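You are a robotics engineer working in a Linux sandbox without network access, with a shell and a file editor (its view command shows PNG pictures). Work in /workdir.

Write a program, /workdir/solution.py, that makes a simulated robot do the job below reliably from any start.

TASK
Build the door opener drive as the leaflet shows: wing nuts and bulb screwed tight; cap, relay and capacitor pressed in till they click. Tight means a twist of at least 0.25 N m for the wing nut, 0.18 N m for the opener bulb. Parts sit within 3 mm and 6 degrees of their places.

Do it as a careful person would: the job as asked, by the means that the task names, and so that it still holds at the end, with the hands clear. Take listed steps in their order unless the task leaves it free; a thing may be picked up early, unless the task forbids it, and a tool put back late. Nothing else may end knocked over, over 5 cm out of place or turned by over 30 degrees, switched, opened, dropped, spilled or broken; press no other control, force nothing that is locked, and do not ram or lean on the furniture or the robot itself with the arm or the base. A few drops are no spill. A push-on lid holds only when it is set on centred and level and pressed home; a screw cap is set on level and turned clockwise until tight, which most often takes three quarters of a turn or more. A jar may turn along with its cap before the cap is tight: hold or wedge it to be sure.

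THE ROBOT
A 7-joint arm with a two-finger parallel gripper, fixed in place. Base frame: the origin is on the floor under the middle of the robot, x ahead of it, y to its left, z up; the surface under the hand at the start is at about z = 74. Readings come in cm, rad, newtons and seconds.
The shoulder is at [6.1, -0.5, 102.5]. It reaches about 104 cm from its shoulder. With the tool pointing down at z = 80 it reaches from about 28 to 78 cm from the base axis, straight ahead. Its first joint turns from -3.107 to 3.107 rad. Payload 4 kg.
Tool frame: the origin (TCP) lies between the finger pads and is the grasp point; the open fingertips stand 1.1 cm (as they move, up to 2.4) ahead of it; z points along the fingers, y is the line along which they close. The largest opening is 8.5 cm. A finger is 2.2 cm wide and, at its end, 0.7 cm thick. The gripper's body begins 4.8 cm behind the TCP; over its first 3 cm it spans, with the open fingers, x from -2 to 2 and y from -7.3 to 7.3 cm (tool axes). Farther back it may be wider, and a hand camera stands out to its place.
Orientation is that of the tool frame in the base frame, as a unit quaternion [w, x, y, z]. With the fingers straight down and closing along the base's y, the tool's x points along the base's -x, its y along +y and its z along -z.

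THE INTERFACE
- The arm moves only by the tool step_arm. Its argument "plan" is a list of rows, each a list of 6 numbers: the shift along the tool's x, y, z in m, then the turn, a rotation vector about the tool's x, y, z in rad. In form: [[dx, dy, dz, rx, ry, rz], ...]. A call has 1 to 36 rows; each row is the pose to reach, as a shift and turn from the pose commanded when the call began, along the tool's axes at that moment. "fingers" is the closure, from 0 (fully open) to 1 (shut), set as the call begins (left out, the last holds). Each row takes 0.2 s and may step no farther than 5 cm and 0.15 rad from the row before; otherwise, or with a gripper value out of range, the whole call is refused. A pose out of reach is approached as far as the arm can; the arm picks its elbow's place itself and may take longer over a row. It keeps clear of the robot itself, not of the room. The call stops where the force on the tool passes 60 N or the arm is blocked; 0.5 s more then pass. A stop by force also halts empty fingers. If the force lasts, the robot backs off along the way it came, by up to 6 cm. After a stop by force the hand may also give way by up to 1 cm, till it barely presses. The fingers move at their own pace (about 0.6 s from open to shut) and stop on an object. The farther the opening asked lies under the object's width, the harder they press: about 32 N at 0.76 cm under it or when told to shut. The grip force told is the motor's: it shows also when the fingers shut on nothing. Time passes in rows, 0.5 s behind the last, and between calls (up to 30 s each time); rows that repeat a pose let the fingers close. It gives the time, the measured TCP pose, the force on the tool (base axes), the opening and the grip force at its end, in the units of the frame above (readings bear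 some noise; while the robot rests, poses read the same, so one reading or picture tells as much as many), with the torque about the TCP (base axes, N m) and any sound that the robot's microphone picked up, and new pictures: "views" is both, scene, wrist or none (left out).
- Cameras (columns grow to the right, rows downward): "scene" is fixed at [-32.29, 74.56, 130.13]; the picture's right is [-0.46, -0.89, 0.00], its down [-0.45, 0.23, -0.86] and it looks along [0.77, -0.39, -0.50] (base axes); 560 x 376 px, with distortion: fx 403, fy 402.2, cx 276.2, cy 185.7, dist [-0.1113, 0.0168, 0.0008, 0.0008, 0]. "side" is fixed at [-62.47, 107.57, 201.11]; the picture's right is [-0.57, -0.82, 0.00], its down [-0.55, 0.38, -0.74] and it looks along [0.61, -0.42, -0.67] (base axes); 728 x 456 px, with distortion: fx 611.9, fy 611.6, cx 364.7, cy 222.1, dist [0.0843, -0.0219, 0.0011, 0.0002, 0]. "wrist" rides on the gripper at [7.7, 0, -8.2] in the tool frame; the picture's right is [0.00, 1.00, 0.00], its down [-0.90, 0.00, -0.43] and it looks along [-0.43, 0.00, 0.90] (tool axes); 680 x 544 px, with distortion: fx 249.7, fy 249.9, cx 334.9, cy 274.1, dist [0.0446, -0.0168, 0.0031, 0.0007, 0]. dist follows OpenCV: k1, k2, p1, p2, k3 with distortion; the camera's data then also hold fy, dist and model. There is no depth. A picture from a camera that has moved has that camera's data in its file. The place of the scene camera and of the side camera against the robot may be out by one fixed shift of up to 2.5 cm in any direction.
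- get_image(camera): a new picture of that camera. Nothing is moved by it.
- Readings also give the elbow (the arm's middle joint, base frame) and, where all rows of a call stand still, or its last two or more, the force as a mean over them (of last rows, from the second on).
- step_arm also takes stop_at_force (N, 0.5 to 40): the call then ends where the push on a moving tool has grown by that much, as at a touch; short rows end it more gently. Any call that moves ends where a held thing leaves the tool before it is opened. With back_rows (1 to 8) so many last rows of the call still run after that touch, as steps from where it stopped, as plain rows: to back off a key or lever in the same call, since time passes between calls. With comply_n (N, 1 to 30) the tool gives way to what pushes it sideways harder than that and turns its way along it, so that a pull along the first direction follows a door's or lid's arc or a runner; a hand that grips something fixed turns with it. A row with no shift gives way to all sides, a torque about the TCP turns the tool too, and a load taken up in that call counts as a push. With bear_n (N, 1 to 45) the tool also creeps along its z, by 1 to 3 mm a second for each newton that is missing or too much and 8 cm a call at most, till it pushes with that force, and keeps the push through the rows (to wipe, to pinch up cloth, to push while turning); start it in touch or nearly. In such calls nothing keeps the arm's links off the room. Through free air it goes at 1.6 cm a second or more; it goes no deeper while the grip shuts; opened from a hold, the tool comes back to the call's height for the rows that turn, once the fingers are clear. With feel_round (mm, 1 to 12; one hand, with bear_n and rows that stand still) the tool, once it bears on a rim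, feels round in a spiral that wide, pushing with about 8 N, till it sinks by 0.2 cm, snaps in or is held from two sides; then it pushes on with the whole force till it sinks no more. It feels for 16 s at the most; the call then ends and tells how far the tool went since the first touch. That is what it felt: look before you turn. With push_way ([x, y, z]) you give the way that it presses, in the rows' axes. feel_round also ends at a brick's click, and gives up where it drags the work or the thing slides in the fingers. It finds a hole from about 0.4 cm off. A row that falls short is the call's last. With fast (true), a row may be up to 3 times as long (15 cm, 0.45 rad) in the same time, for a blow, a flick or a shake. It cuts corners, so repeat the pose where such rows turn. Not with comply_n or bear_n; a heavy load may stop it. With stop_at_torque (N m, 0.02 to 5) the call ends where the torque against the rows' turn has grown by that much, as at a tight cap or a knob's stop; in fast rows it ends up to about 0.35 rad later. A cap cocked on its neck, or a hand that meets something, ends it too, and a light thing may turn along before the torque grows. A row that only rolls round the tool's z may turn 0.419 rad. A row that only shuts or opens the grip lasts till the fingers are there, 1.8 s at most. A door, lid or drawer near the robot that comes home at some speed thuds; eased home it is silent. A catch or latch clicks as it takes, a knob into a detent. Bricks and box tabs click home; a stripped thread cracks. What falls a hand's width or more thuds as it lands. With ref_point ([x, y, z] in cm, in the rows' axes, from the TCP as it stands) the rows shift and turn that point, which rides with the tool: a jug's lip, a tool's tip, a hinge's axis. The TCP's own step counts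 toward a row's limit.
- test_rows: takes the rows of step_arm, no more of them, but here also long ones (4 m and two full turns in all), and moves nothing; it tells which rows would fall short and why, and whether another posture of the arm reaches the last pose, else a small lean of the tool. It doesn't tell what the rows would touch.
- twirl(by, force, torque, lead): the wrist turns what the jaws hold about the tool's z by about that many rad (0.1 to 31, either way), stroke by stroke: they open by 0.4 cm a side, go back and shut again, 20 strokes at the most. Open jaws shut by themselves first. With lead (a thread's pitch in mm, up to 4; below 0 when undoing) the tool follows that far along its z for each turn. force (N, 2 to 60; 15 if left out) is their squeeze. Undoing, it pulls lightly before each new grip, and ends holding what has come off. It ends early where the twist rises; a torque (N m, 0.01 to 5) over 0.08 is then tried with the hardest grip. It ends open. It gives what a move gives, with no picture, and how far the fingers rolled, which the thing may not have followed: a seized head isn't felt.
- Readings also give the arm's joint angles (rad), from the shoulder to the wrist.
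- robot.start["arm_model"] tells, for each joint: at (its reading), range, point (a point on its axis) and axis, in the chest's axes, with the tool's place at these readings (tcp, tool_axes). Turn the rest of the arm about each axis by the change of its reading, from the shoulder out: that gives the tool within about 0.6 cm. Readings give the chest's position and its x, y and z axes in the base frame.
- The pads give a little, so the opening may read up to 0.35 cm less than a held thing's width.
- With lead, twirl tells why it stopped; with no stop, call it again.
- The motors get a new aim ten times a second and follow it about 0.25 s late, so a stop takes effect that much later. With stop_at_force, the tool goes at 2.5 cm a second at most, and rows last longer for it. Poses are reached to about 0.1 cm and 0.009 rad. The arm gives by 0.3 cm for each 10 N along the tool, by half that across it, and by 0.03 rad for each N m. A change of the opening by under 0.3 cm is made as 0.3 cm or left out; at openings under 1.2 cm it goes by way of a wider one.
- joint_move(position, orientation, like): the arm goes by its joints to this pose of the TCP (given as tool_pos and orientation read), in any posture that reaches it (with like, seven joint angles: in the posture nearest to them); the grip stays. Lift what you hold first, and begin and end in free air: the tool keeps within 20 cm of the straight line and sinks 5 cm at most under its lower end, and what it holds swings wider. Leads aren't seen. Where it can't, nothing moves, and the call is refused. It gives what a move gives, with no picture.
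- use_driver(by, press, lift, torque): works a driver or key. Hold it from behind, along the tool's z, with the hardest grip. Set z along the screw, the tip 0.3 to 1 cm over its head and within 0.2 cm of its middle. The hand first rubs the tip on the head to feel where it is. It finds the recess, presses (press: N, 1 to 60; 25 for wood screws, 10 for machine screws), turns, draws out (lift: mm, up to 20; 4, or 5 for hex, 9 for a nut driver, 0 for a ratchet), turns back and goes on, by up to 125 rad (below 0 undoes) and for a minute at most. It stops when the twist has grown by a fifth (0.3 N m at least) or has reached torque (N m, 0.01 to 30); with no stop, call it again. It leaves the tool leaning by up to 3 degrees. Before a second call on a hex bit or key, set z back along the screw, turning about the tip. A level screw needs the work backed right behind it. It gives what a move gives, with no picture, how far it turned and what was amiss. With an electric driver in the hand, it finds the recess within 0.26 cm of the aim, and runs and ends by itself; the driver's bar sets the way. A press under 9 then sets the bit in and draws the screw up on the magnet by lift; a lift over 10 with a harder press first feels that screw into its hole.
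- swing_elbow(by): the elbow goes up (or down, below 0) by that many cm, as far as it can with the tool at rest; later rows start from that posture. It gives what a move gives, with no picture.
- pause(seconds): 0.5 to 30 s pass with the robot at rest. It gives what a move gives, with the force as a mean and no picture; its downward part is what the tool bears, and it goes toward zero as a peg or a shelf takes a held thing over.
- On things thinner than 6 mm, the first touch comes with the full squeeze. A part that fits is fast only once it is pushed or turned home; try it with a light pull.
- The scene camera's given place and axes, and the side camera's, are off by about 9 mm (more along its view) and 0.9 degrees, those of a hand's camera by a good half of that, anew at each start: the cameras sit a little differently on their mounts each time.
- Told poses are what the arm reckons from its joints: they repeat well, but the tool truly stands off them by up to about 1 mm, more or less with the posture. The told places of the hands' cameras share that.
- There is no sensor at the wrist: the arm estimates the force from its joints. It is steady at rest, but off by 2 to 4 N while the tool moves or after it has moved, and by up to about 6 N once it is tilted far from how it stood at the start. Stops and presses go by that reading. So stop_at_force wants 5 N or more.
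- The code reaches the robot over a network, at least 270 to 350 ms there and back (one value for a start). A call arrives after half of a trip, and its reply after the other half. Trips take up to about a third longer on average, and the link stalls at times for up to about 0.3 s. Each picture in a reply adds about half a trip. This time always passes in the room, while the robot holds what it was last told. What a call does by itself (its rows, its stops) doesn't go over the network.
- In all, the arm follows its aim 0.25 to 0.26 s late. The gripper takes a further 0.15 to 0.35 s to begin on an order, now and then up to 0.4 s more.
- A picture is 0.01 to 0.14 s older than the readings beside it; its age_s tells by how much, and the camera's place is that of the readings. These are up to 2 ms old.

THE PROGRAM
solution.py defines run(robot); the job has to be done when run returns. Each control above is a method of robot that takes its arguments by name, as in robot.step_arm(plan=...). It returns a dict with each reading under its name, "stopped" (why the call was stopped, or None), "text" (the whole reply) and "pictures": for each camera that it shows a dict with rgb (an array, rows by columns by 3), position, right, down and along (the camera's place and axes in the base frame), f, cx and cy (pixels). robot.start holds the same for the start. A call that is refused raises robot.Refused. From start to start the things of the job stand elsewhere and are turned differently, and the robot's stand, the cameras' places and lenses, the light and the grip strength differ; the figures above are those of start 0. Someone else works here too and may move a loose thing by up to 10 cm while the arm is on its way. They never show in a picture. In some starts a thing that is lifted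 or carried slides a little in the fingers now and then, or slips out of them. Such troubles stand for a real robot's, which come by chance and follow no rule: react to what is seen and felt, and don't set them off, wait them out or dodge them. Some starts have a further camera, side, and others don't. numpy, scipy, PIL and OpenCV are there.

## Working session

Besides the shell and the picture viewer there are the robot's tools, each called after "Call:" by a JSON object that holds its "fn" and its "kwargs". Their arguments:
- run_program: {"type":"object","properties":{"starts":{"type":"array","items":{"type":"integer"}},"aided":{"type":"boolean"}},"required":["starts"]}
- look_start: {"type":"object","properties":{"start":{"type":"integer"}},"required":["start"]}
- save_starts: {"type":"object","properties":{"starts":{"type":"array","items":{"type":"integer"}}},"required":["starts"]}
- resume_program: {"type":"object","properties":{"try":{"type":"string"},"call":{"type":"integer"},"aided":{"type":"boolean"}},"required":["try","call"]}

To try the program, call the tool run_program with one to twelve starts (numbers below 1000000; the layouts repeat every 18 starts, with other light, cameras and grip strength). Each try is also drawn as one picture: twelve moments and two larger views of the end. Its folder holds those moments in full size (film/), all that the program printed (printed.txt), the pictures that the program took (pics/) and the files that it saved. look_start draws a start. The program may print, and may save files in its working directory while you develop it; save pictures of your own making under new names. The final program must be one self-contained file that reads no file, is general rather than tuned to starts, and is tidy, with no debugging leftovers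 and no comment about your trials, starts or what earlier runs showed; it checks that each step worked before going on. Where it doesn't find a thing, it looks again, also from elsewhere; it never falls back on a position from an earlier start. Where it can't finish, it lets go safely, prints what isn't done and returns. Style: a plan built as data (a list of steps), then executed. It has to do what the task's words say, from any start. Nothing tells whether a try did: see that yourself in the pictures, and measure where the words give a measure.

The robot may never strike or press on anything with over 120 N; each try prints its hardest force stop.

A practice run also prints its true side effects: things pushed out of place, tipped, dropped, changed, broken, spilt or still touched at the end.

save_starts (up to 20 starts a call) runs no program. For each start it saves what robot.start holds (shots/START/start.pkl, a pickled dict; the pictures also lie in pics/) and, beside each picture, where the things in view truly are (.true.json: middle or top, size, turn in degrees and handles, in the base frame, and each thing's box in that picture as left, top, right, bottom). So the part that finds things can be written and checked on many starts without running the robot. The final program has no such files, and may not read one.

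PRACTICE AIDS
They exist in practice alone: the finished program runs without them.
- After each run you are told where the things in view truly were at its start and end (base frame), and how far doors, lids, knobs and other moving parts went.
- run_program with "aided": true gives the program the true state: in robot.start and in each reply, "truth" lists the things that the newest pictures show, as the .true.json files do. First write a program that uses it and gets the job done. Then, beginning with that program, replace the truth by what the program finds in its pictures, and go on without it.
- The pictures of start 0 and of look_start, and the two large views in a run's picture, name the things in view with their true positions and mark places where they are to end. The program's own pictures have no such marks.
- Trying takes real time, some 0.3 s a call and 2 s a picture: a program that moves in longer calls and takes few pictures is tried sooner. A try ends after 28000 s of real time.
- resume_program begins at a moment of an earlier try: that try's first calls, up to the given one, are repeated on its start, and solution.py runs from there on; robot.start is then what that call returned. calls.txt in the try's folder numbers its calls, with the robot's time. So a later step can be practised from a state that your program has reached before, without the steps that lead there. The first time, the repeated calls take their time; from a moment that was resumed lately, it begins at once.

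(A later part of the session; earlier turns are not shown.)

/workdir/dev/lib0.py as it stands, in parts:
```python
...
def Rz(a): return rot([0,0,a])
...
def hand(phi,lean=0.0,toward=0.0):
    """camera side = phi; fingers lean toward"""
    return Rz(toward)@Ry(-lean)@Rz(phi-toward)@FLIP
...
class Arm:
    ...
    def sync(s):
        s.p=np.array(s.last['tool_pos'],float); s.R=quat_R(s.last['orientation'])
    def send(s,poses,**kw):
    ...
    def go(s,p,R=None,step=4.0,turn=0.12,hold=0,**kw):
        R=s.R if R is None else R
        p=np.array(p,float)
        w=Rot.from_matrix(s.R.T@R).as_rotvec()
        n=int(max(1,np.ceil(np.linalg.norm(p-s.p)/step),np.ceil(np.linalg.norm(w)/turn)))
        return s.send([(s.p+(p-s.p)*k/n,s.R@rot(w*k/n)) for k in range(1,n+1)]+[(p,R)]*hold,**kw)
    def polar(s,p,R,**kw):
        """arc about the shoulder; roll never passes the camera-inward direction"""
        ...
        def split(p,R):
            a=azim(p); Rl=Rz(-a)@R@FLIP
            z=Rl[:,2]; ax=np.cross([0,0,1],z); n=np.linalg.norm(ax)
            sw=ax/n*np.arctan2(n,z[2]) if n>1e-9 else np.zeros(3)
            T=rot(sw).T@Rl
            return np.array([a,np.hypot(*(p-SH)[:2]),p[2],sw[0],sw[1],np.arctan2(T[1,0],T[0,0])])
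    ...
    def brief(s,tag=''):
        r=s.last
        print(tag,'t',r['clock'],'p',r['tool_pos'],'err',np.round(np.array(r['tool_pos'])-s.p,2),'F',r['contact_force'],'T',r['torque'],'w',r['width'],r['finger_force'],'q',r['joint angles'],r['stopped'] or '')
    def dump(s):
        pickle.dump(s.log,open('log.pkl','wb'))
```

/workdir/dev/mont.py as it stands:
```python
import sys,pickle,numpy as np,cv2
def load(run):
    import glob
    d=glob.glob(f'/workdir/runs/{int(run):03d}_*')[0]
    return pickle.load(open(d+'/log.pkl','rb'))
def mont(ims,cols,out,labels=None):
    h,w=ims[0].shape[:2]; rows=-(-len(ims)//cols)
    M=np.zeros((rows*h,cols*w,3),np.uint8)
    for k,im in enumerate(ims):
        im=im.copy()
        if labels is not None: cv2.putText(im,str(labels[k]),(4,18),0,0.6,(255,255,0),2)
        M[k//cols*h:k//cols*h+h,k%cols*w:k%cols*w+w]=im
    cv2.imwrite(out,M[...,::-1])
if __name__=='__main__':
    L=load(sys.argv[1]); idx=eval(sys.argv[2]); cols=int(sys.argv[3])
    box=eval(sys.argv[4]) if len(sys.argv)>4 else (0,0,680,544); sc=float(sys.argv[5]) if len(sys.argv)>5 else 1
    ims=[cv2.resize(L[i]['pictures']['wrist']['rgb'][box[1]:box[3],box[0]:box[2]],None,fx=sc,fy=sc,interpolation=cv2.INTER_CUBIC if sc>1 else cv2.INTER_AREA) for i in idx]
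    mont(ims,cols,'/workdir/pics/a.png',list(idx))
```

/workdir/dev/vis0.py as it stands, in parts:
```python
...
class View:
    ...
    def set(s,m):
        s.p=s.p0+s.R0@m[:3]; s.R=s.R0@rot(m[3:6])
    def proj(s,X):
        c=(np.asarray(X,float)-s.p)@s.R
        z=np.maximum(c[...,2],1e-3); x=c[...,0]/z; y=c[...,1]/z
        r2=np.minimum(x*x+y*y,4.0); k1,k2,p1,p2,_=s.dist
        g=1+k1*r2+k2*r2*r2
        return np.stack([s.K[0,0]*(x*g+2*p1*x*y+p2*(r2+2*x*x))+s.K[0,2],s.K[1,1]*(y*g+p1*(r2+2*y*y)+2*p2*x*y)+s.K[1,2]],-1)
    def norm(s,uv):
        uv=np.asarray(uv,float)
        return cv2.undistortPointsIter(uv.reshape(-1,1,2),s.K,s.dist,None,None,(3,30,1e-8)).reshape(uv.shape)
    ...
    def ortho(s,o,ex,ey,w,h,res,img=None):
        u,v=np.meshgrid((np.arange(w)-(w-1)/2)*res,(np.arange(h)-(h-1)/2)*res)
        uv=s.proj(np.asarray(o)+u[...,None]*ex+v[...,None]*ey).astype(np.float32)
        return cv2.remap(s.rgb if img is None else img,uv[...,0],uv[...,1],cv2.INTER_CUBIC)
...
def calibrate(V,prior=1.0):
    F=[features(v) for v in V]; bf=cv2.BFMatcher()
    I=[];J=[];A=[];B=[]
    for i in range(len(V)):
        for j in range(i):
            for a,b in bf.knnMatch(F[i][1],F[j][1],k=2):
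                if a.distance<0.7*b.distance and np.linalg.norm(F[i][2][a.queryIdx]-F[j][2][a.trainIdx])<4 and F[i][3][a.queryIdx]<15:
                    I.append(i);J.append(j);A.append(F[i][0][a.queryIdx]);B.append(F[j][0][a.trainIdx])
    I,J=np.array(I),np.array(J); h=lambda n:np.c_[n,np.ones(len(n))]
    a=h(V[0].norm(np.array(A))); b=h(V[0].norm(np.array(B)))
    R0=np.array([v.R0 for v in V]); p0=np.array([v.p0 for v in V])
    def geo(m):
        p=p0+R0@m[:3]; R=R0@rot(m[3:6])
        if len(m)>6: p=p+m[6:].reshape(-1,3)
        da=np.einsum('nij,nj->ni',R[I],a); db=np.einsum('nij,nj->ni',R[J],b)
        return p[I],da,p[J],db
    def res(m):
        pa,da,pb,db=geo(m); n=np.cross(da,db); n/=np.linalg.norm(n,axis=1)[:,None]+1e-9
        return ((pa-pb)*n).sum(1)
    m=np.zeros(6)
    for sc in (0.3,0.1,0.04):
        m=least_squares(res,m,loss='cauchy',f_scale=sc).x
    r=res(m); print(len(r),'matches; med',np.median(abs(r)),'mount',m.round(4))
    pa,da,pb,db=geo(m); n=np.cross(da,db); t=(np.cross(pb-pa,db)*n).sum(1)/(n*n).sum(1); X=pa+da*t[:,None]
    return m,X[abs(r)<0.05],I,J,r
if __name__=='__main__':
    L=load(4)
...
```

```bash
cd /workdir/dev; python3 - <<'EOF'
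s=open('vis0.py').read()
s=s.replace("""        return ((pa-pb)*n).sum(1)
""","""        t=pa-pb; la=np.cross(t,db); lb=np.cross(t,da)
        e=(da*la).sum(1)/np.sqrt((la*la).sum(1)+(lb*lb).sum(1))*250
        return e
    def full(m,sc):
        e=res(m); return np.r_[np.sign(e)*sc*np.sqrt(np.log1p((e/sc)**2)),m[:3]/0.5,m[3:6]/0.01,m[6:]/0.03]
""").replace("""    for sc in (0.3,0.1,0.04):
        m=least_squares(res,m,loss='cauchy',f_scale=sc).x
""","""    for sc in (3,1,0.5):
        m=least_squares(full,m,args=(sc,)).x
    print('  rigid',np.median(abs(res(m))),m.round(4))
    m=least_squares(full,np.r_[m,np.zeros(3*len(V))],args=(0.5,)).x
    print('  offs',m[6:].reshape(-1,3).std(0).round(3))
""").replace("m.round(4))\n    pa","m[:6].round(4))\n    pa").replace("abs(r)<0.05","abs(r)<0.5")
open('vis0.py','w').write(s)
EOF
python3 vis0.py
```

```text
  rigid 0.263157878066616 [-0.2227  0.2671  0.0773  0.0032 -0.0045 -0.0026]
  offs [0.012 0.015 0.007]
678 matches; med 0.20279892096845772 mount [-0.2231  0.1316  0.0481  0.0015 -0.0045 -0.0018]
1.0369596481323242
[(73.8, 11), (73.9, 19), (73.95, 30), (74.0, 34), (74.05, 16), (74.1, 13)]
  rigid 0.3510583455589174 [-0.2228  0.4698 -0.5215  0.0012 -0.0063  0.0031]
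  offs [0.022 0.026 0.014]
4545 matches; med 0.2082458637248134 mount [-0.2111  0.2463 -0.0643  0.0009 -0.0067  0.0032]
3.5329031944274902
[(74.45, 67), (74.5, 117), (74.55, 252), (74.6, 333), (74.65, 170), (74.7, 94)]
  rigid 0.3954140047075255 [-0.2179  0.2008  0.0752  0.0016 -0.0065  0.0035]
  offs [0.015 0.017 0.01 ]
5470 matches; med 0.24639966078101072 mount [-0.2089  0.1979  0.0871  0.0014 -0.0069  0.0037]
9.113452196121216
[(74.3, 71), (74.35, 139), (74.4, 275), (74.45, 343), (74.5, 162), (74.55, 86)]
  rigid 0.26723042247433815 [-0.2316  0.2706  0.0692  0.0033 -0.0043 -0.0026]
  offs [0.008 0.012 0.006]
690 matches; med 0.2073449983054999 mount [-0.2344  0.1433  0.0429  0.0017 -0.0044 -0.0018]
1.2989282608032227
[(73.85, 11), (73.9, 17), (73.95, 22), (74.0, 34), (74.05, 24), (74.15, 13)]
```

```bash
cd /workdir/dev; cat > t1.py <<'EOF'
from vis0 import *
L=load(4)
V=[View(l['pictures']['wrist'],np.zeros(6)) for l in L]
m,X,I,J,r=calibrate(V)
C=np.array([48.083,33.941,74]); ex=np.array([1,-1,0])/2**.5; ey=np.array([1,1,0])/2**.5; ez=np.array([0,0,1.])
U=np.c_[(X-C)@ex,(X-C)@ey,X[:,2]]
out=((abs(U[:,0])>18)|(abs(U[:,1])>11))&(abs(U[:,2]-74)<0.4)
print(out.sum(),np.median(U[out,2]),U[out,2].std())
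ins=((abs(U[:,0])<16)&(abs(U[:,1])<9))&(abs(U[:,2]-74.4)<0.3); print(np.median(U[ins,2]))
for v in V: v.set(m)
pickle.dump(m[:6],open('m4.pkl','wb'))
ims=[]
for i in (6,9,12):
    ims.append(V[i].ortho(C+ez*0.4,ex,-ey,1400,440*2,0.025))
mont([cv2.resize(np.median(np.array([V[i].ortho(C+ez*0.4,ex,-ey,1400,880,0.025) for i in (6,7,8,9,10,12,13,14,15,16)]),0).astype(np.uint8),None,fx=1,fy=1)],1,'/workdir/pics/a.png')
EOF
python3 t1.py
```

```text
  rigid 0.3954140047075255 [-0.2179  0.2008  0.0752  0.0016 -0.0065  0.0035]
  offs [0.015 0.017 0.01 ]
5470 matches; med 0.24639966078101072 mount [-0.2089  0.1979  0.0871  0.0014 -0.0069  0.0037]
174 74.02680812705285 0.14867792834126087
74.4583201939092
```

View /workdir/pics/a.png

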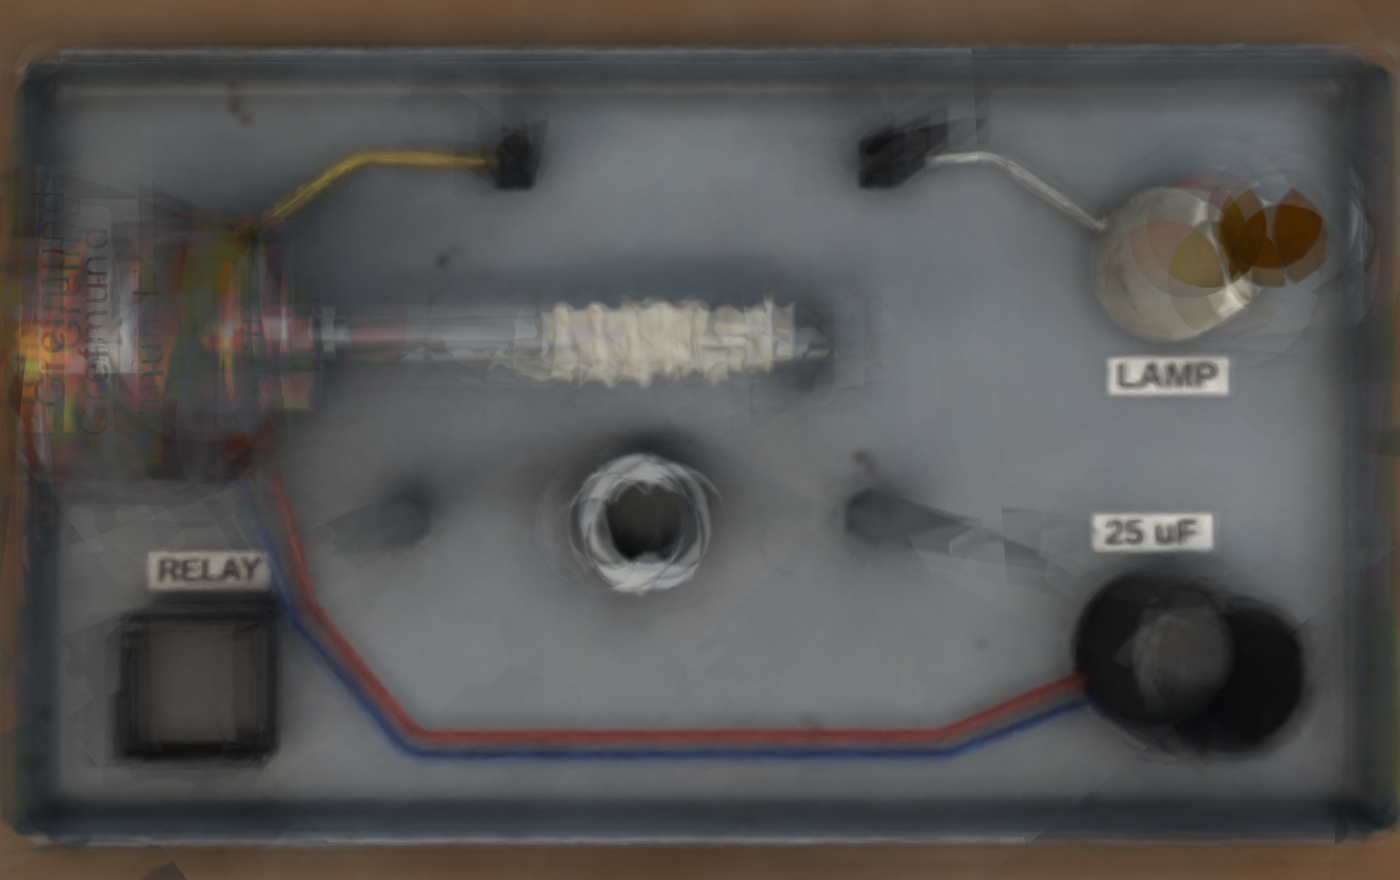

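```bash
cd /workdir/dev; cat > fit0.py <<'EOF'
from vis0 import *
from scipy.ndimage import map_coordinates
def circle(x,y,z,r,n=40):
    a=np.arange(n)*2*np.pi/n
    return np.c_[x+r*np.cos(a),y+r*np.sin(a),z+0*a],np.c_[-np.sin(a),np.cos(a),0*a]
def seg(a,b,n=8):
    a,b=np.array(a,float),np.array(b,float); t=(np.arange(n)+1)/(n+1)
    return a+(b-a)*t[:,None],np.tile((b-a)/np.linalg.norm(b-a),(n,1))
def poly(P,n=8):
    return cat([seg(P[i],P[(i+1)%len(P)],n) for i in range(len(P))])
def rect(x,y,z,w,h,n=8): return poly([[x-w/2,y-h/2,z],[x+w/2,y-h/2,z],[x+w/2,y+h/2,z],[x-w/2,y+h/2,z]],n)
def ngon(x,y,z,r,k,a0,n=4): return poly([[x+r*np.cos(a0+2*np.pi*i/k),y+r*np.sin(a0+2*np.pi*i/k),z] for i in range(k)],n)
def cat(L): return np.vstack([l[0] for l in L]),np.vstack([l[1] for l in L])
def measure(v,X,T,rad):
    uv=v.proj(X); t=v.proj(X+T*0.01)-uv; t/=np.linalg.norm(t,axis=1)[:,None]+1e-12; n=np.c_[-t[:,1],t[:,0]]
    s=np.arange(-rad-1,rad+1.01,0.25)
    if not hasattr(v,'f'): v.f=cv2.GaussianBlur(v.rgb.astype(np.float32),(0,0),0.6)
    P=0
    for o in (-1,0,1):
        q=(uv[:,None]+n[:,None]*s[None,:,None]+t[:,None]*o).astype(np.float32)
        P=P+cv2.remap(v.f,q[...,0],q[...,1],cv2.INTER_CUBIC)/3
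    g=np.linalg.norm(P[:,4:]-P[:,:-4],axis=2); s=s[2:-2]
    pk=(g[:,1:-1]>=g[:,2:])&(g[:,1:-1]>g[:,:-2])
    sc=np.where(pk,g[:,1:-1]*np.exp(-0.5*(s[1:-1]/rad*1.3)**2),0); k=sc.argmax(1)+1; i=np.arange(len(k))
    a,b,c=g[i,k-1],g[i,k],g[i,k+1]; d=s[k]+0.25*0.5*(a-c)/np.minimum(a-2*b+c,-1e-6)
    ok=(sc.max(1)>3)&(uv[:,0]>5)&(uv[:,0]<675)&(uv[:,1]>5)&((uv[:,1]<315)|((abs(uv[:,0]-340)<85)&(uv[:,1]<450)))
    return uv+n*d[:,None],n,ok
def fit(fn,x0,V,O=np.zeros(3),A=np.eye(3),rads=(4,3,2,1.5,1.5),show=None,sc=0.5):
    x=np.array(x0,float)
    def W(x,v):
        import inspect
        X,T=fn(x,(v.p-O)@A) if len(inspect.signature(fn).parameters)>1 else fn(x)
        return O+X@A.T,T@A.T
    for rad in rads:
        M=[measure(v,*W(x,v),rad) for v in V]
        def res(x): return np.concatenate([((v.proj(W(x,v)[0])-q)*n).sum(1)[ok] for v,(q,n,ok) in zip(V,M)])
        xs=x.copy()
        r=least_squares(lambda x:np.r_[res(x),(x-xs)*0.3],x,loss='cauchy',f_scale=sc*max(1,rad/2)); x=r.x
    e=res(x)
    if show is not None:
        for v in V[:show[1]]: show[0].append(overlay(v,W(x,v)[0]))
    return x,np.median(abs(e)),len(e)
def overlay(v,X,size=300,margin=1.5):
    uv=v.proj(X); c=(uv.max(0)+uv.min(0))/2; h=(uv.max(0)-uv.min(0)).max()/2*margin+3; k=size/2/h
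    im=cv2.warpAffine(v.rgb,np.array([[k,0,size/2-k*c[0]],[0,k,size/2-k*c[1]]]),(size,size),flags=cv2.INTER_CUBIC)
    im=np.clip(255*(im/255.)**0.7,0,255).astype(np.uint8)
    for q in (uv-c)*k+size/2: cv2.circle(im,tuple(np.round(q).astype(int).tolist()),1,(0,255,0),-1)
    return im
EOF
cat > t2.py <<'EOF'
from fit0 import *
L=load(4); m=pickle.load(open('m4.pkl','rb'))
V=[View(l['pictures']['wrist'],m) for l in L]
C=np.array([48.083,33.941,74]); A=np.array([[1,-1,0],[1,1,0],[0,0,2**.5]]).T/2**.5
S=[]
def F(name,fn,x0,idx,**k):
    x,e,n=fit(fn,x0,[V[i] for i in idx],C,A,show=(S,6),**k); print(name,x.round(3),round(e,2),n); return x
al=[6,7,8,9,11,12,10,13,14,15,16]
F('boss',lambda x:cat([circle(x[0],x[1],x[2],x[3]),circle(x[0],x[1],x[2],x[4])]),[-1.5,-2,2,1.6,1.0],al,rads=(8,6,4,3,2,1.5))
F('lamp',lambda x:cat([circle(x[0],x[1],x[2],x[3]),circle(x[0],x[1],x[2],x[4])]),[11.7,4.5,3,1.9,1.3],[5,6,8,9,10,11,12,14,15],rads=(10,8,6,4,3,2,1.5))
F('capring',lambda x:cat([circle(x[0],x[1],x[2],x[3]),circle(x[0],x[1],x[2],x[4])]),[11.5,-5.2,2,2.0,1.75],[5,6,9,10,11,12,14,15],rads=(6,4,3,2,1.5))
F('relay',lambda x:cat([rect(x[0],x[1],x[2],x[3],x[3]),rect(x[0],x[1],x[2],x[4],x[4])]),[-12.5,-6,1.4,3.6,3.0],[6,7,8,12,13,14,15,16],rads=(6,4,3,2,1.5))
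F('rim',lambda x:cat([rect(x[0],x[1],x[2],x[3],x[4],30),rect(x[0],x[1],x[2],x[3]-x[5],x[4]-x[5],30)]),[0,0,1.3,33,19,0.6],al,rads=(6,4,3,2,1.5))
mont(S,6,'/workdir/pics/a.png')
EOF
python3 t2.py
```

```text
boss [-1.574 -1.921  2.031  1.643  1.041] 0.23 875
lamp [11.665  4.397  3.362  1.882  1.317] 0.31 700
capring [11.362 -5.333  2.337  1.888  1.888] 0.47 640
relay [-12.398  -5.951   1.566   3.346   3.347] 0.35 474
rim [ 5.0000e-03 -3.2000e-02  1.5420e+00  3.2695e+01  1.8763e+01  0.0000e+00] 0.38 2037
```

View /workdir/pics/a.png

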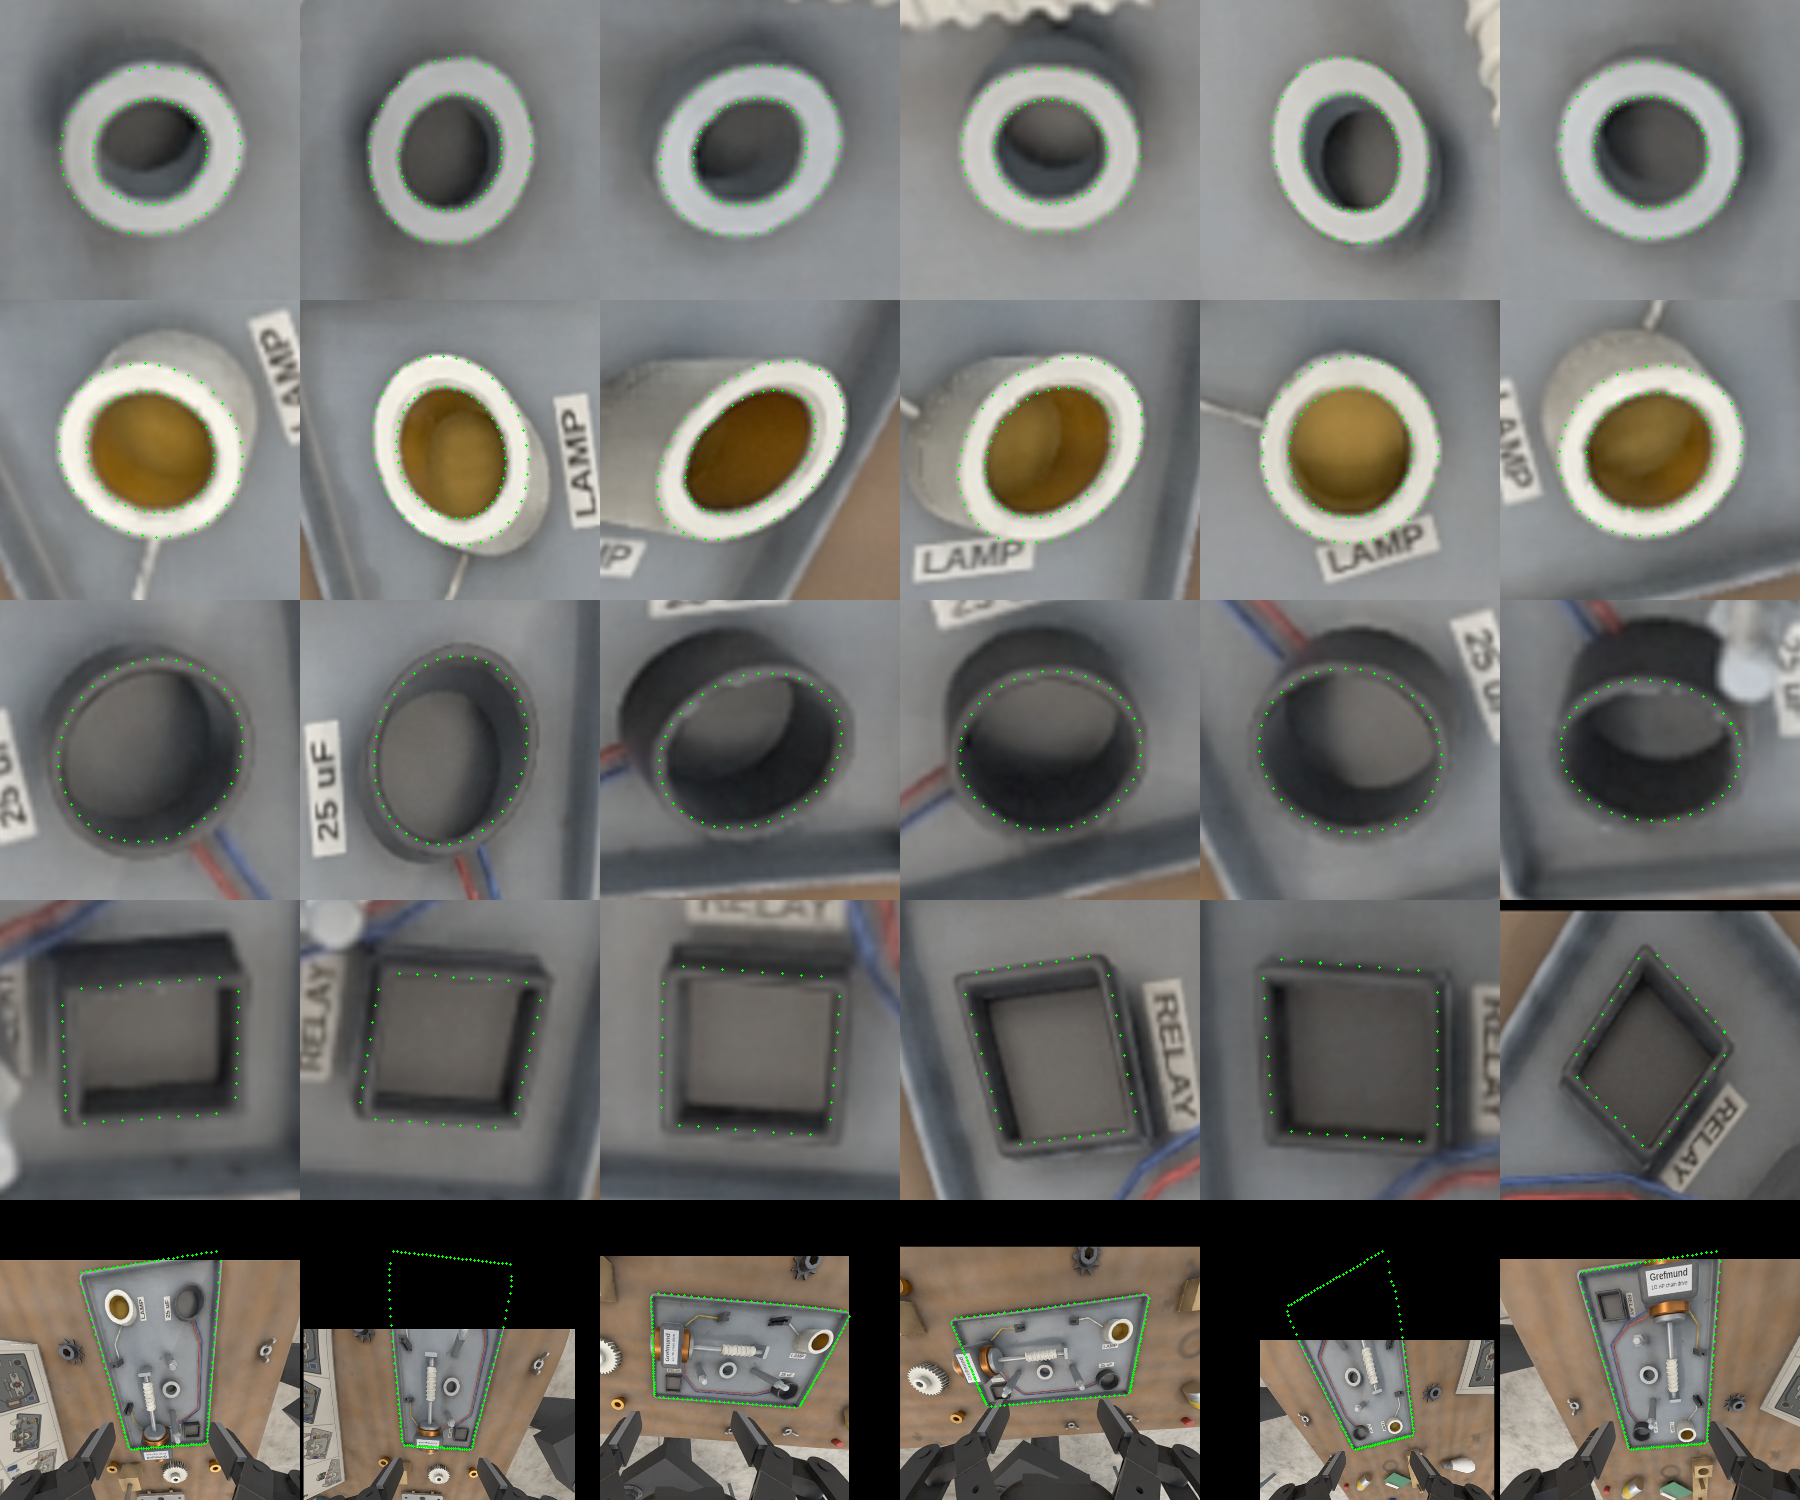

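```bash
cd /workdir/dev; cat > t3.py <<'EOF'
from fit0 import *
L=load(4); m=pickle.load(open('m4.pkl','rb'))
V=[View(l['pictures']['wrist'],m) for l in L]
C=np.array([48.083,33.941,74]); A=np.array([[1,-1,0],[1,1,0],[0,0,2**.5]]).T/2**.5
def elev(v,P,w,h,res=0.02,fixed=None):
    """vertical plane through chassis point P facing the camera, z ticks"""
    P=C+A@np.array(P,float); d=v.p-P; d[2]=0; d/=np.linalg.norm(d); ex=np.cross([0,0,1],d) if fixed is None else A@np.array(fixed,float)
    im=v.ortho(P,ex,np.array([0,0,-1.]),int(w/res),int(h/res),res); im=(255*(im/255.)**0.7).astype(np.uint8)
    for z in np.arange(0,15,1.):
        y=int(round((P[2]-74-z)/res+(im.shape[0]-1)/2)); cv2.line(im,(0,y),(14,y),(0,255,0)); cv2.putText(im,str(int(z)),(16,y+4),0,0.4,(0,255,0))
    for x in np.arange(-int(w/2),int(w/2)+1): 
        u=int(round(x/res+(im.shape[1]-1)/2)); cv2.line(im,(u,0),(u,12),(0,255,0))
    return im
if __name__=='__main__':
    S=[elev(V[i],[4.15,-1.9,5.2],4,10.4) for i in (7,8,9,13,15)]+[elev(V[i],[-7.3,-1.9,5.2],4,10.4) for i in (6,9,10,11,16)]
    S+=[elev(V[i],[4.5,7,5.2],4,10.4) for i in (7,8,12,13,14)]+[elev(V[i],[-4.6,7,5.2],4,10.4) for i in (5,6,10,14,16)]
    mont(S,10,'/workdir/pics/a.png')
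EOF
python3 t3.py
```

```text
(no output)
```

View /workdir/pics/a.png

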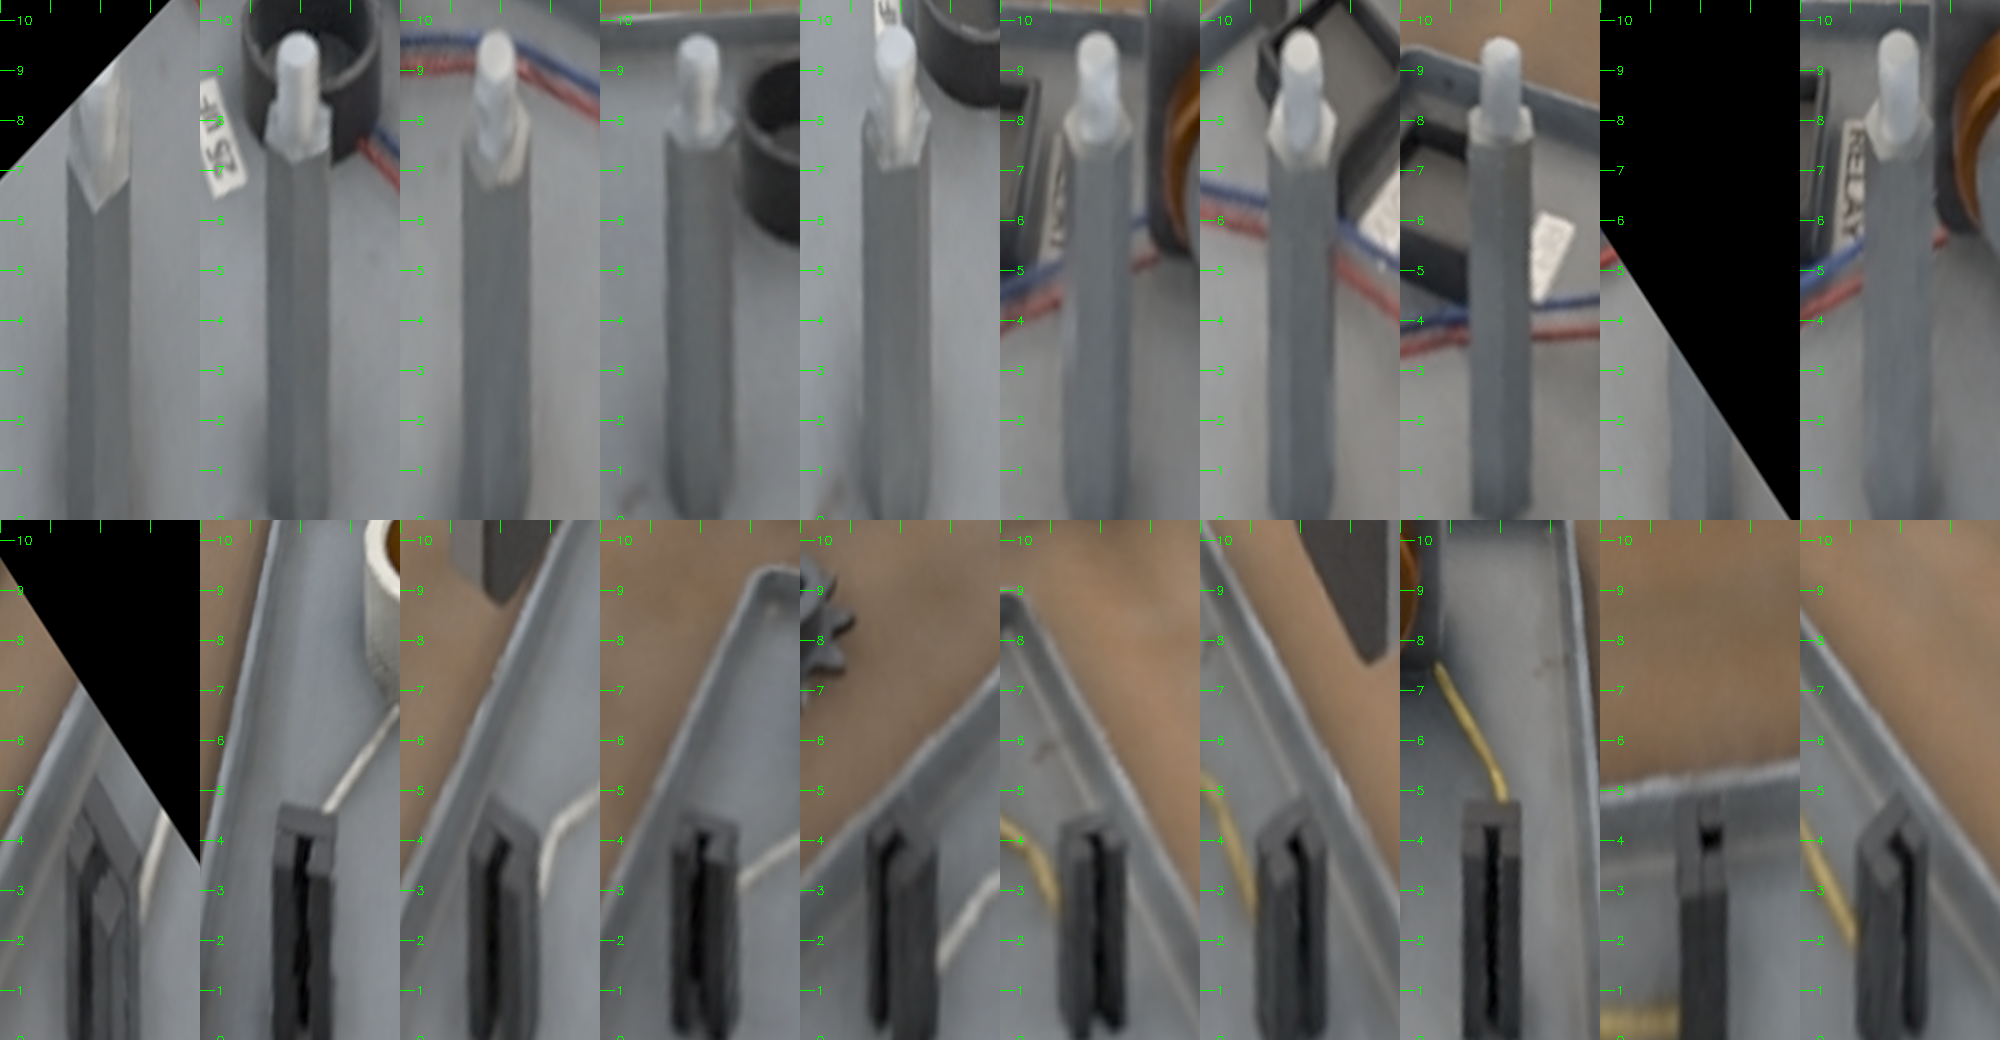

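```bash
cd /workdir/dev; cat > t4.py <<'EOF'
from fit0 import *
L=load(4); m=pickle.load(open('m4.pkl','rb'))
V=[View(l['pictures']['wrist'],m) for l in L]
C=np.array([48.083,33.941,74]); A=np.array([[1,-1,0],[1,1,0],[0,0,2**.5]]).T/2**.5
S=[]
def F(name,fn,x0,idx,O=C,A=A,n=2,**k):
    x,e,n=fit(fn,x0,[V[i] for i in idx],O,A,show=(S,n),**k); print(name,x.round(3),round(e,2),n); return x
al=[6,7,8,9,11,12,10,13,14,15,16]
r=(2,1.5,1.5)
F('stud+',lambda x:circle(x[0],x[1],x[2],x[3],16),[4.15,-1.9,9.3,0.38],[5,6,8,9,10,11,12,13,14,15,16],rads=r)
F('stud-',lambda x:circle(x[0],x[1],x[2],x[3],16),[-7.3,-1.9,9.3,0.38],[6,7,8,9,12,13,14,16],rads=r)
O=np.array([0,0,74.]); I=np.eye(3)
def P(name,fn,x0,idx,**k): return F(name,fn,x0,idx,O,I,**k)
P('cap',lambda x:circle(*x),[57.2,-2.8,1.6,0.8],[17,18],rads=r)
P('bearing',lambda x:cat([circle(*x[:4]),circle(*x[:3],x[4])]),[22.7,43,2.1,1.4,0.75],[38,39],rads=r)
P('spacer',lambda x:cat([circle(*x[:4]),circle(*x[:3],x[4])]),[13.2,63.2,1.2,1.05,0.75],[42,43],rads=r)
for a0 in (0,):
  P('gear',lambda x:cat([circle(*x[:4]),ngon(*x[:3],x[4],6,x[5])]),[28.7,51.8,3.2,1.3,0.72,np.radians(19+a0)],[36,37],rads=r)
  P('sprocket',lambda x:cat([circle(*x[:4]),ngon(*x[:3],x[4],6,x[5])]),[63.9,39.8,1.6,1.15,0.72,np.radians(45+a0)],[31,32],rads=r)
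P('nut',lambda x:cat([circle(*x[:4]),circle(*x[:3],x[4])]),[48.7,9.3,0.9,0.88,0.45],[25,26],rads=r)
P('shaft',lambda x:circle(*x),[37.8,59,12.4,0.42],[34,35],rads=r)
def br(x):
    c,s=np.cos(x[3]),np.sin(x[3])
    return cat([circle(x[0],x[1],x[2],x[4]),circle(x[0]+c*x[6],x[1]+s*x[6],x[2],x[5]),circle(x[0]-c*x[6],x[1]-s*x[6],x[2],x[5])])
P('bridge',br,[24.4,63.3,1.7,np.pi/4,1.05,0.5,5.7],[40,41],rads=r)
mont(S,5,'/workdir/pics/a.png')
EOF
python3 t4.py
```

```text
stud+ [ 4.233 -1.888  9.321  0.351] 0.37 173
stud- [-7.317 -1.93   9.359  0.378] 0.45 114
cap [57.121 -2.789  1.497  0.794] 0.36 70
bearing [22.558 42.888  2.13   1.356  0.747] 0.15 159
spacer [13.178 63.124  1.104  1.036  0.864] 0.64 119
gear [28.633 51.761  3.196  1.344  0.761  0.555] 0.46 104
sprocket [63.69  39.823  1.48   1.182  0.711  0.941] 0.41 116
nut [48.511  9.385  0.863  0.89   0.427] 0.14 157
shaft [37.766 58.908 12.38   0.416] 0.35 71
bridge [24.25  63.133  1.61   0.789  1.052  0.457  5.784] 0.27 197
```

View /workdir/pics/a.png

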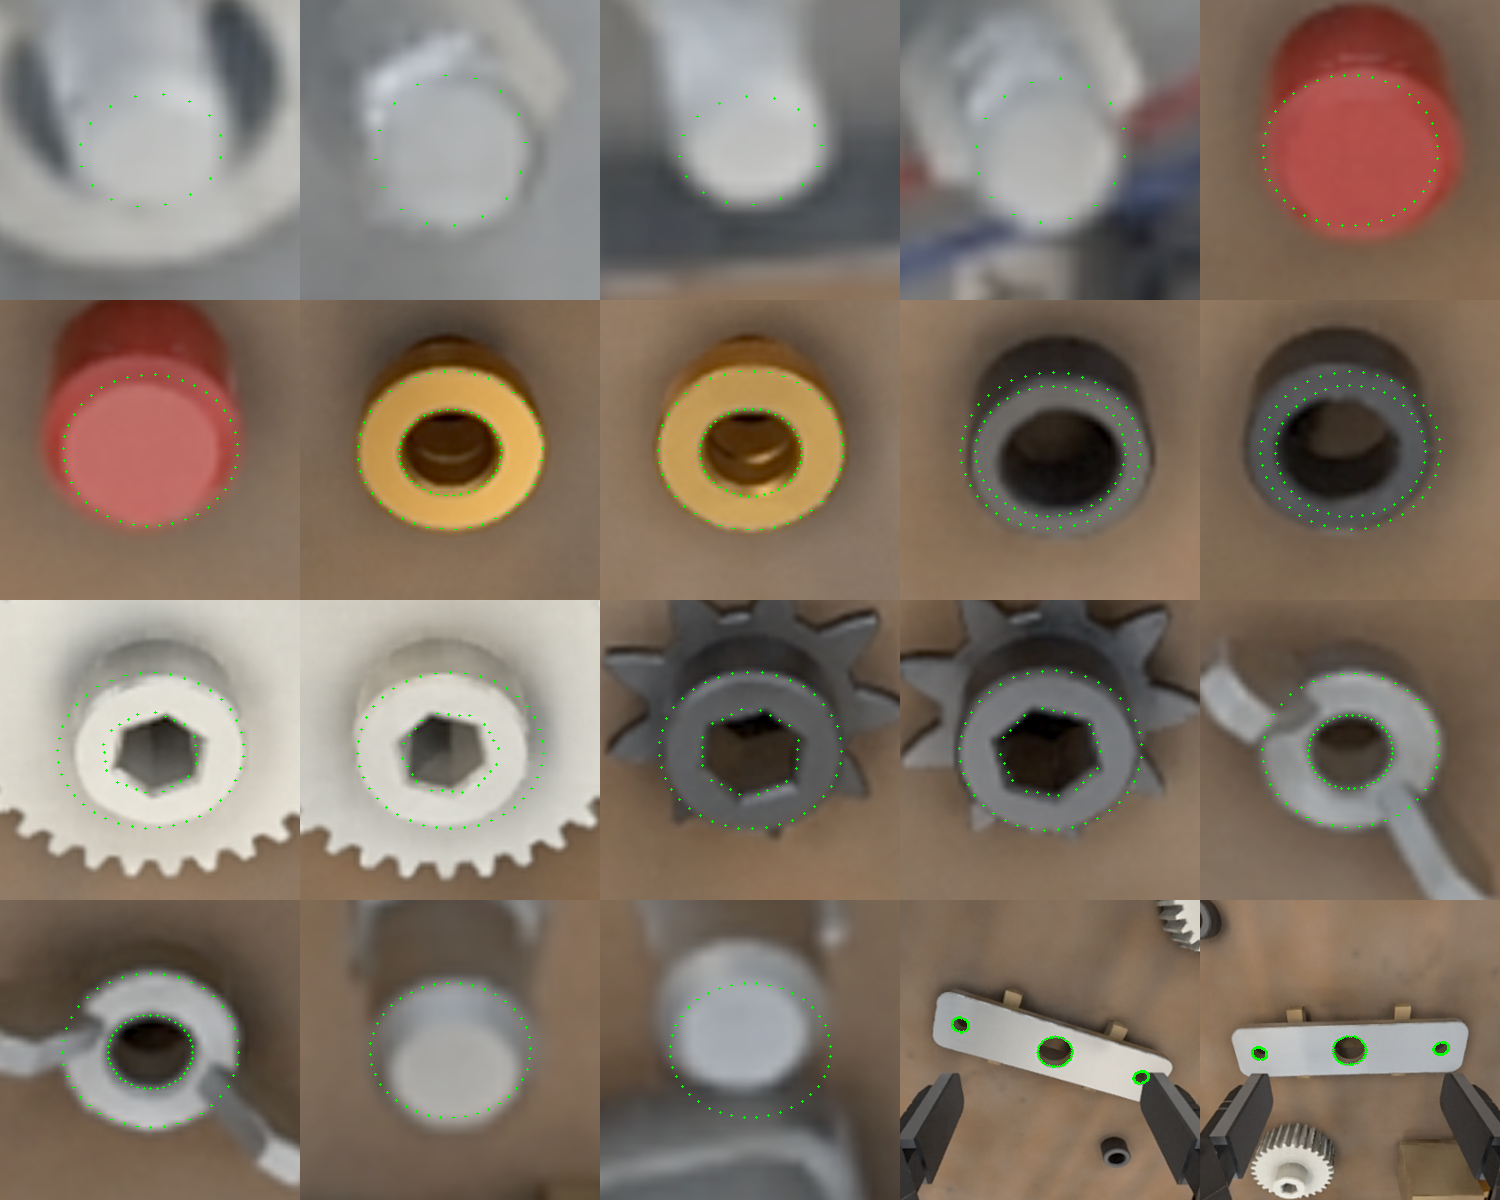

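```bash
cd /workdir; cat >> dev/lib0.py <<'EOF'

def tip(w): return 1.1+np.sqrt(5.6**2-(w/2-0.6)**2)-np.sqrt(5.6**2-3.65**2)
class Exp(Arm):
    def __init__(s,robot,C=(48.083,33.941),yaw=-45):
        super().__init__(robot); s.C=np.array([*C,74.]); s.yaw=np.radians(yaw); s.A=Rz(s.yaw); s.off=np.array([-0.0,-0.0,0])
    def ch(s,x,y,z): return s.C+s.A@np.array([x,y,z])
    def truth(s,name,near=None):
        T=[t for t in s.last.get('truth') or [] if t['name'].endswith(name)]
        if near is not None: T.sort(key=lambda t:np.linalg.norm(np.array(t['centre'][:2])-near[:2]))
        return T[0] if T else None
    def snap(s,tag='',name=None,views='wrist'):
        s.go(s.p,views=views); s.brief(f'[{len(s.log)-1}] {tag}')
        if name: print('    ',s.truth(name,s.p))
    def grip(s,w,n=4):
        s.send([(s.p,s.R)]*n,fingers=float(np.clip(1-w/8.5,0,1)))
    def extra(s):
        known=('clock','tool_pos','orientation','contact_force','torque','width','finger_force','joint','elbow','chest')
        print('     >>',[l for l in s.last['text'].split('\n') if not l.startswith(known)])
    def up(s,z): s.go([s.p[0],s.p[1],z])
    def over(s,p,R,z=97):
        if s.p[2]<z-0.5: s.up(z)
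        s.polar([p[0],p[1],z],R)
    def pick(s,xy,ztip,phi,w,gap=1.6,name=None):
        R=hand(phi); p=np.array([xy[0],xy[1],74+ztip+tip(w)])
        s.over(p,R); s.go(p+[0,0,4],fingers=1-min(8.5,w+gap)/8.5); s.snap('before',name)
        s.go(p,step=1.0,stop_at_force=10); s.grip(0); s.snap('gripped',name)
        s.go(p+[0,0,3],step=1.5); s.snap('lifted',name)
    def lower(s,z,step=0.15,f=8):
        s.go([s.p[0],s.p[1],z],step=step,stop_at_force=f); s.brief('lowered'); s.extra()
        return s.last['stopped']
    def call(s,name,**kw):
        s.last=getattr(s.r,name)(**kw); s.sync(); s.brief(name); s.extra()
    def feel(s,n=10,w=4):
        s.call('step_arm',plan=[[0]*6]*4,bear_n=n,feel_round=w)
EOF
cat > solution.py <<'EOF'
exec(open('/workdir/dev/lib0.py').read())
def run(robot):
    a=Exp(robot)
    for f in (0.2,0.4,0.6,0.8,0.9,1.0,0.0):
        a.send([(a.p,a.R)]*3,fingers=f,views='wrist'); a.brief(f'f={f}')
    AX=(-1.55,-1.9); ph=a.yaw+np.pi/2
    def put(name,ztip,w,zseat,phi=ph,zentry=None,xy=AX,zrel=None,clear=97):
        h=ztip+tip(w)
        p=a.ch(*xy,zentry+h+0.4)
        a.over(p,hand(phi),z=clear); a.go(p+[0,0,1]); a.go(p,step=0.5); a.snap('above',name)
        goal=74+(zseat-0.4 if zrel is None else zrel)+h
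        a.lower(goal); print('   bottom at',a.last['tool_pos'][2]-74-h)
        if a.last['tool_pos'][2]-74-h>(zseat if zrel is None else zrel)+0.35:
            a.snap('stuck',name); a.feel(); print('   bottom at',a.last['tool_pos'][2]-74-h)
            a.snap('felt',name)
            if a.last['tool_pos'][2]>goal: a.lower(goal); print('   bottom at',a.last['tool_pos'][2]-74-h)
        a.snap('seated',name); a.grip(w+1.0); a.go(a.p+[0,0,4],step=1); a.snap('released',name)
    a.pick([22.7,43.0],1.0,np.radians(60),2.8,name='bearing'); put('bearing',1.0,2.8,0.4,zentry=2.0)
    a.pick([37.8,59.0],9.0,np.radians(45),1.2,name='shaft'); a.up(100); a.snap('out'); put('shaft',8.5,1.2,0.4,zentry=2.5,clear=100)
    a.pick([28.7,51.8],2.25,np.radians(19+60+30-60),2.5,name='gear'); put('gear',2.25,2.5,2.5,zentry=12.3,zrel=3.3)
    a.pick([13.2,63.2],0.2,np.radians(60),2.2,name='spacer'); put('spacer',0.2,2.2,5.7,zentry=12.3)
    a.pick([24.4,63.3],0.5,np.radians(45),3.6,name='bridge'); put('bridge',-0.4,3.6,7.8,zentry=12.3,phi=a.yaw+np.pi)
    a.dump()
EOF
```

```text
(no output)
```

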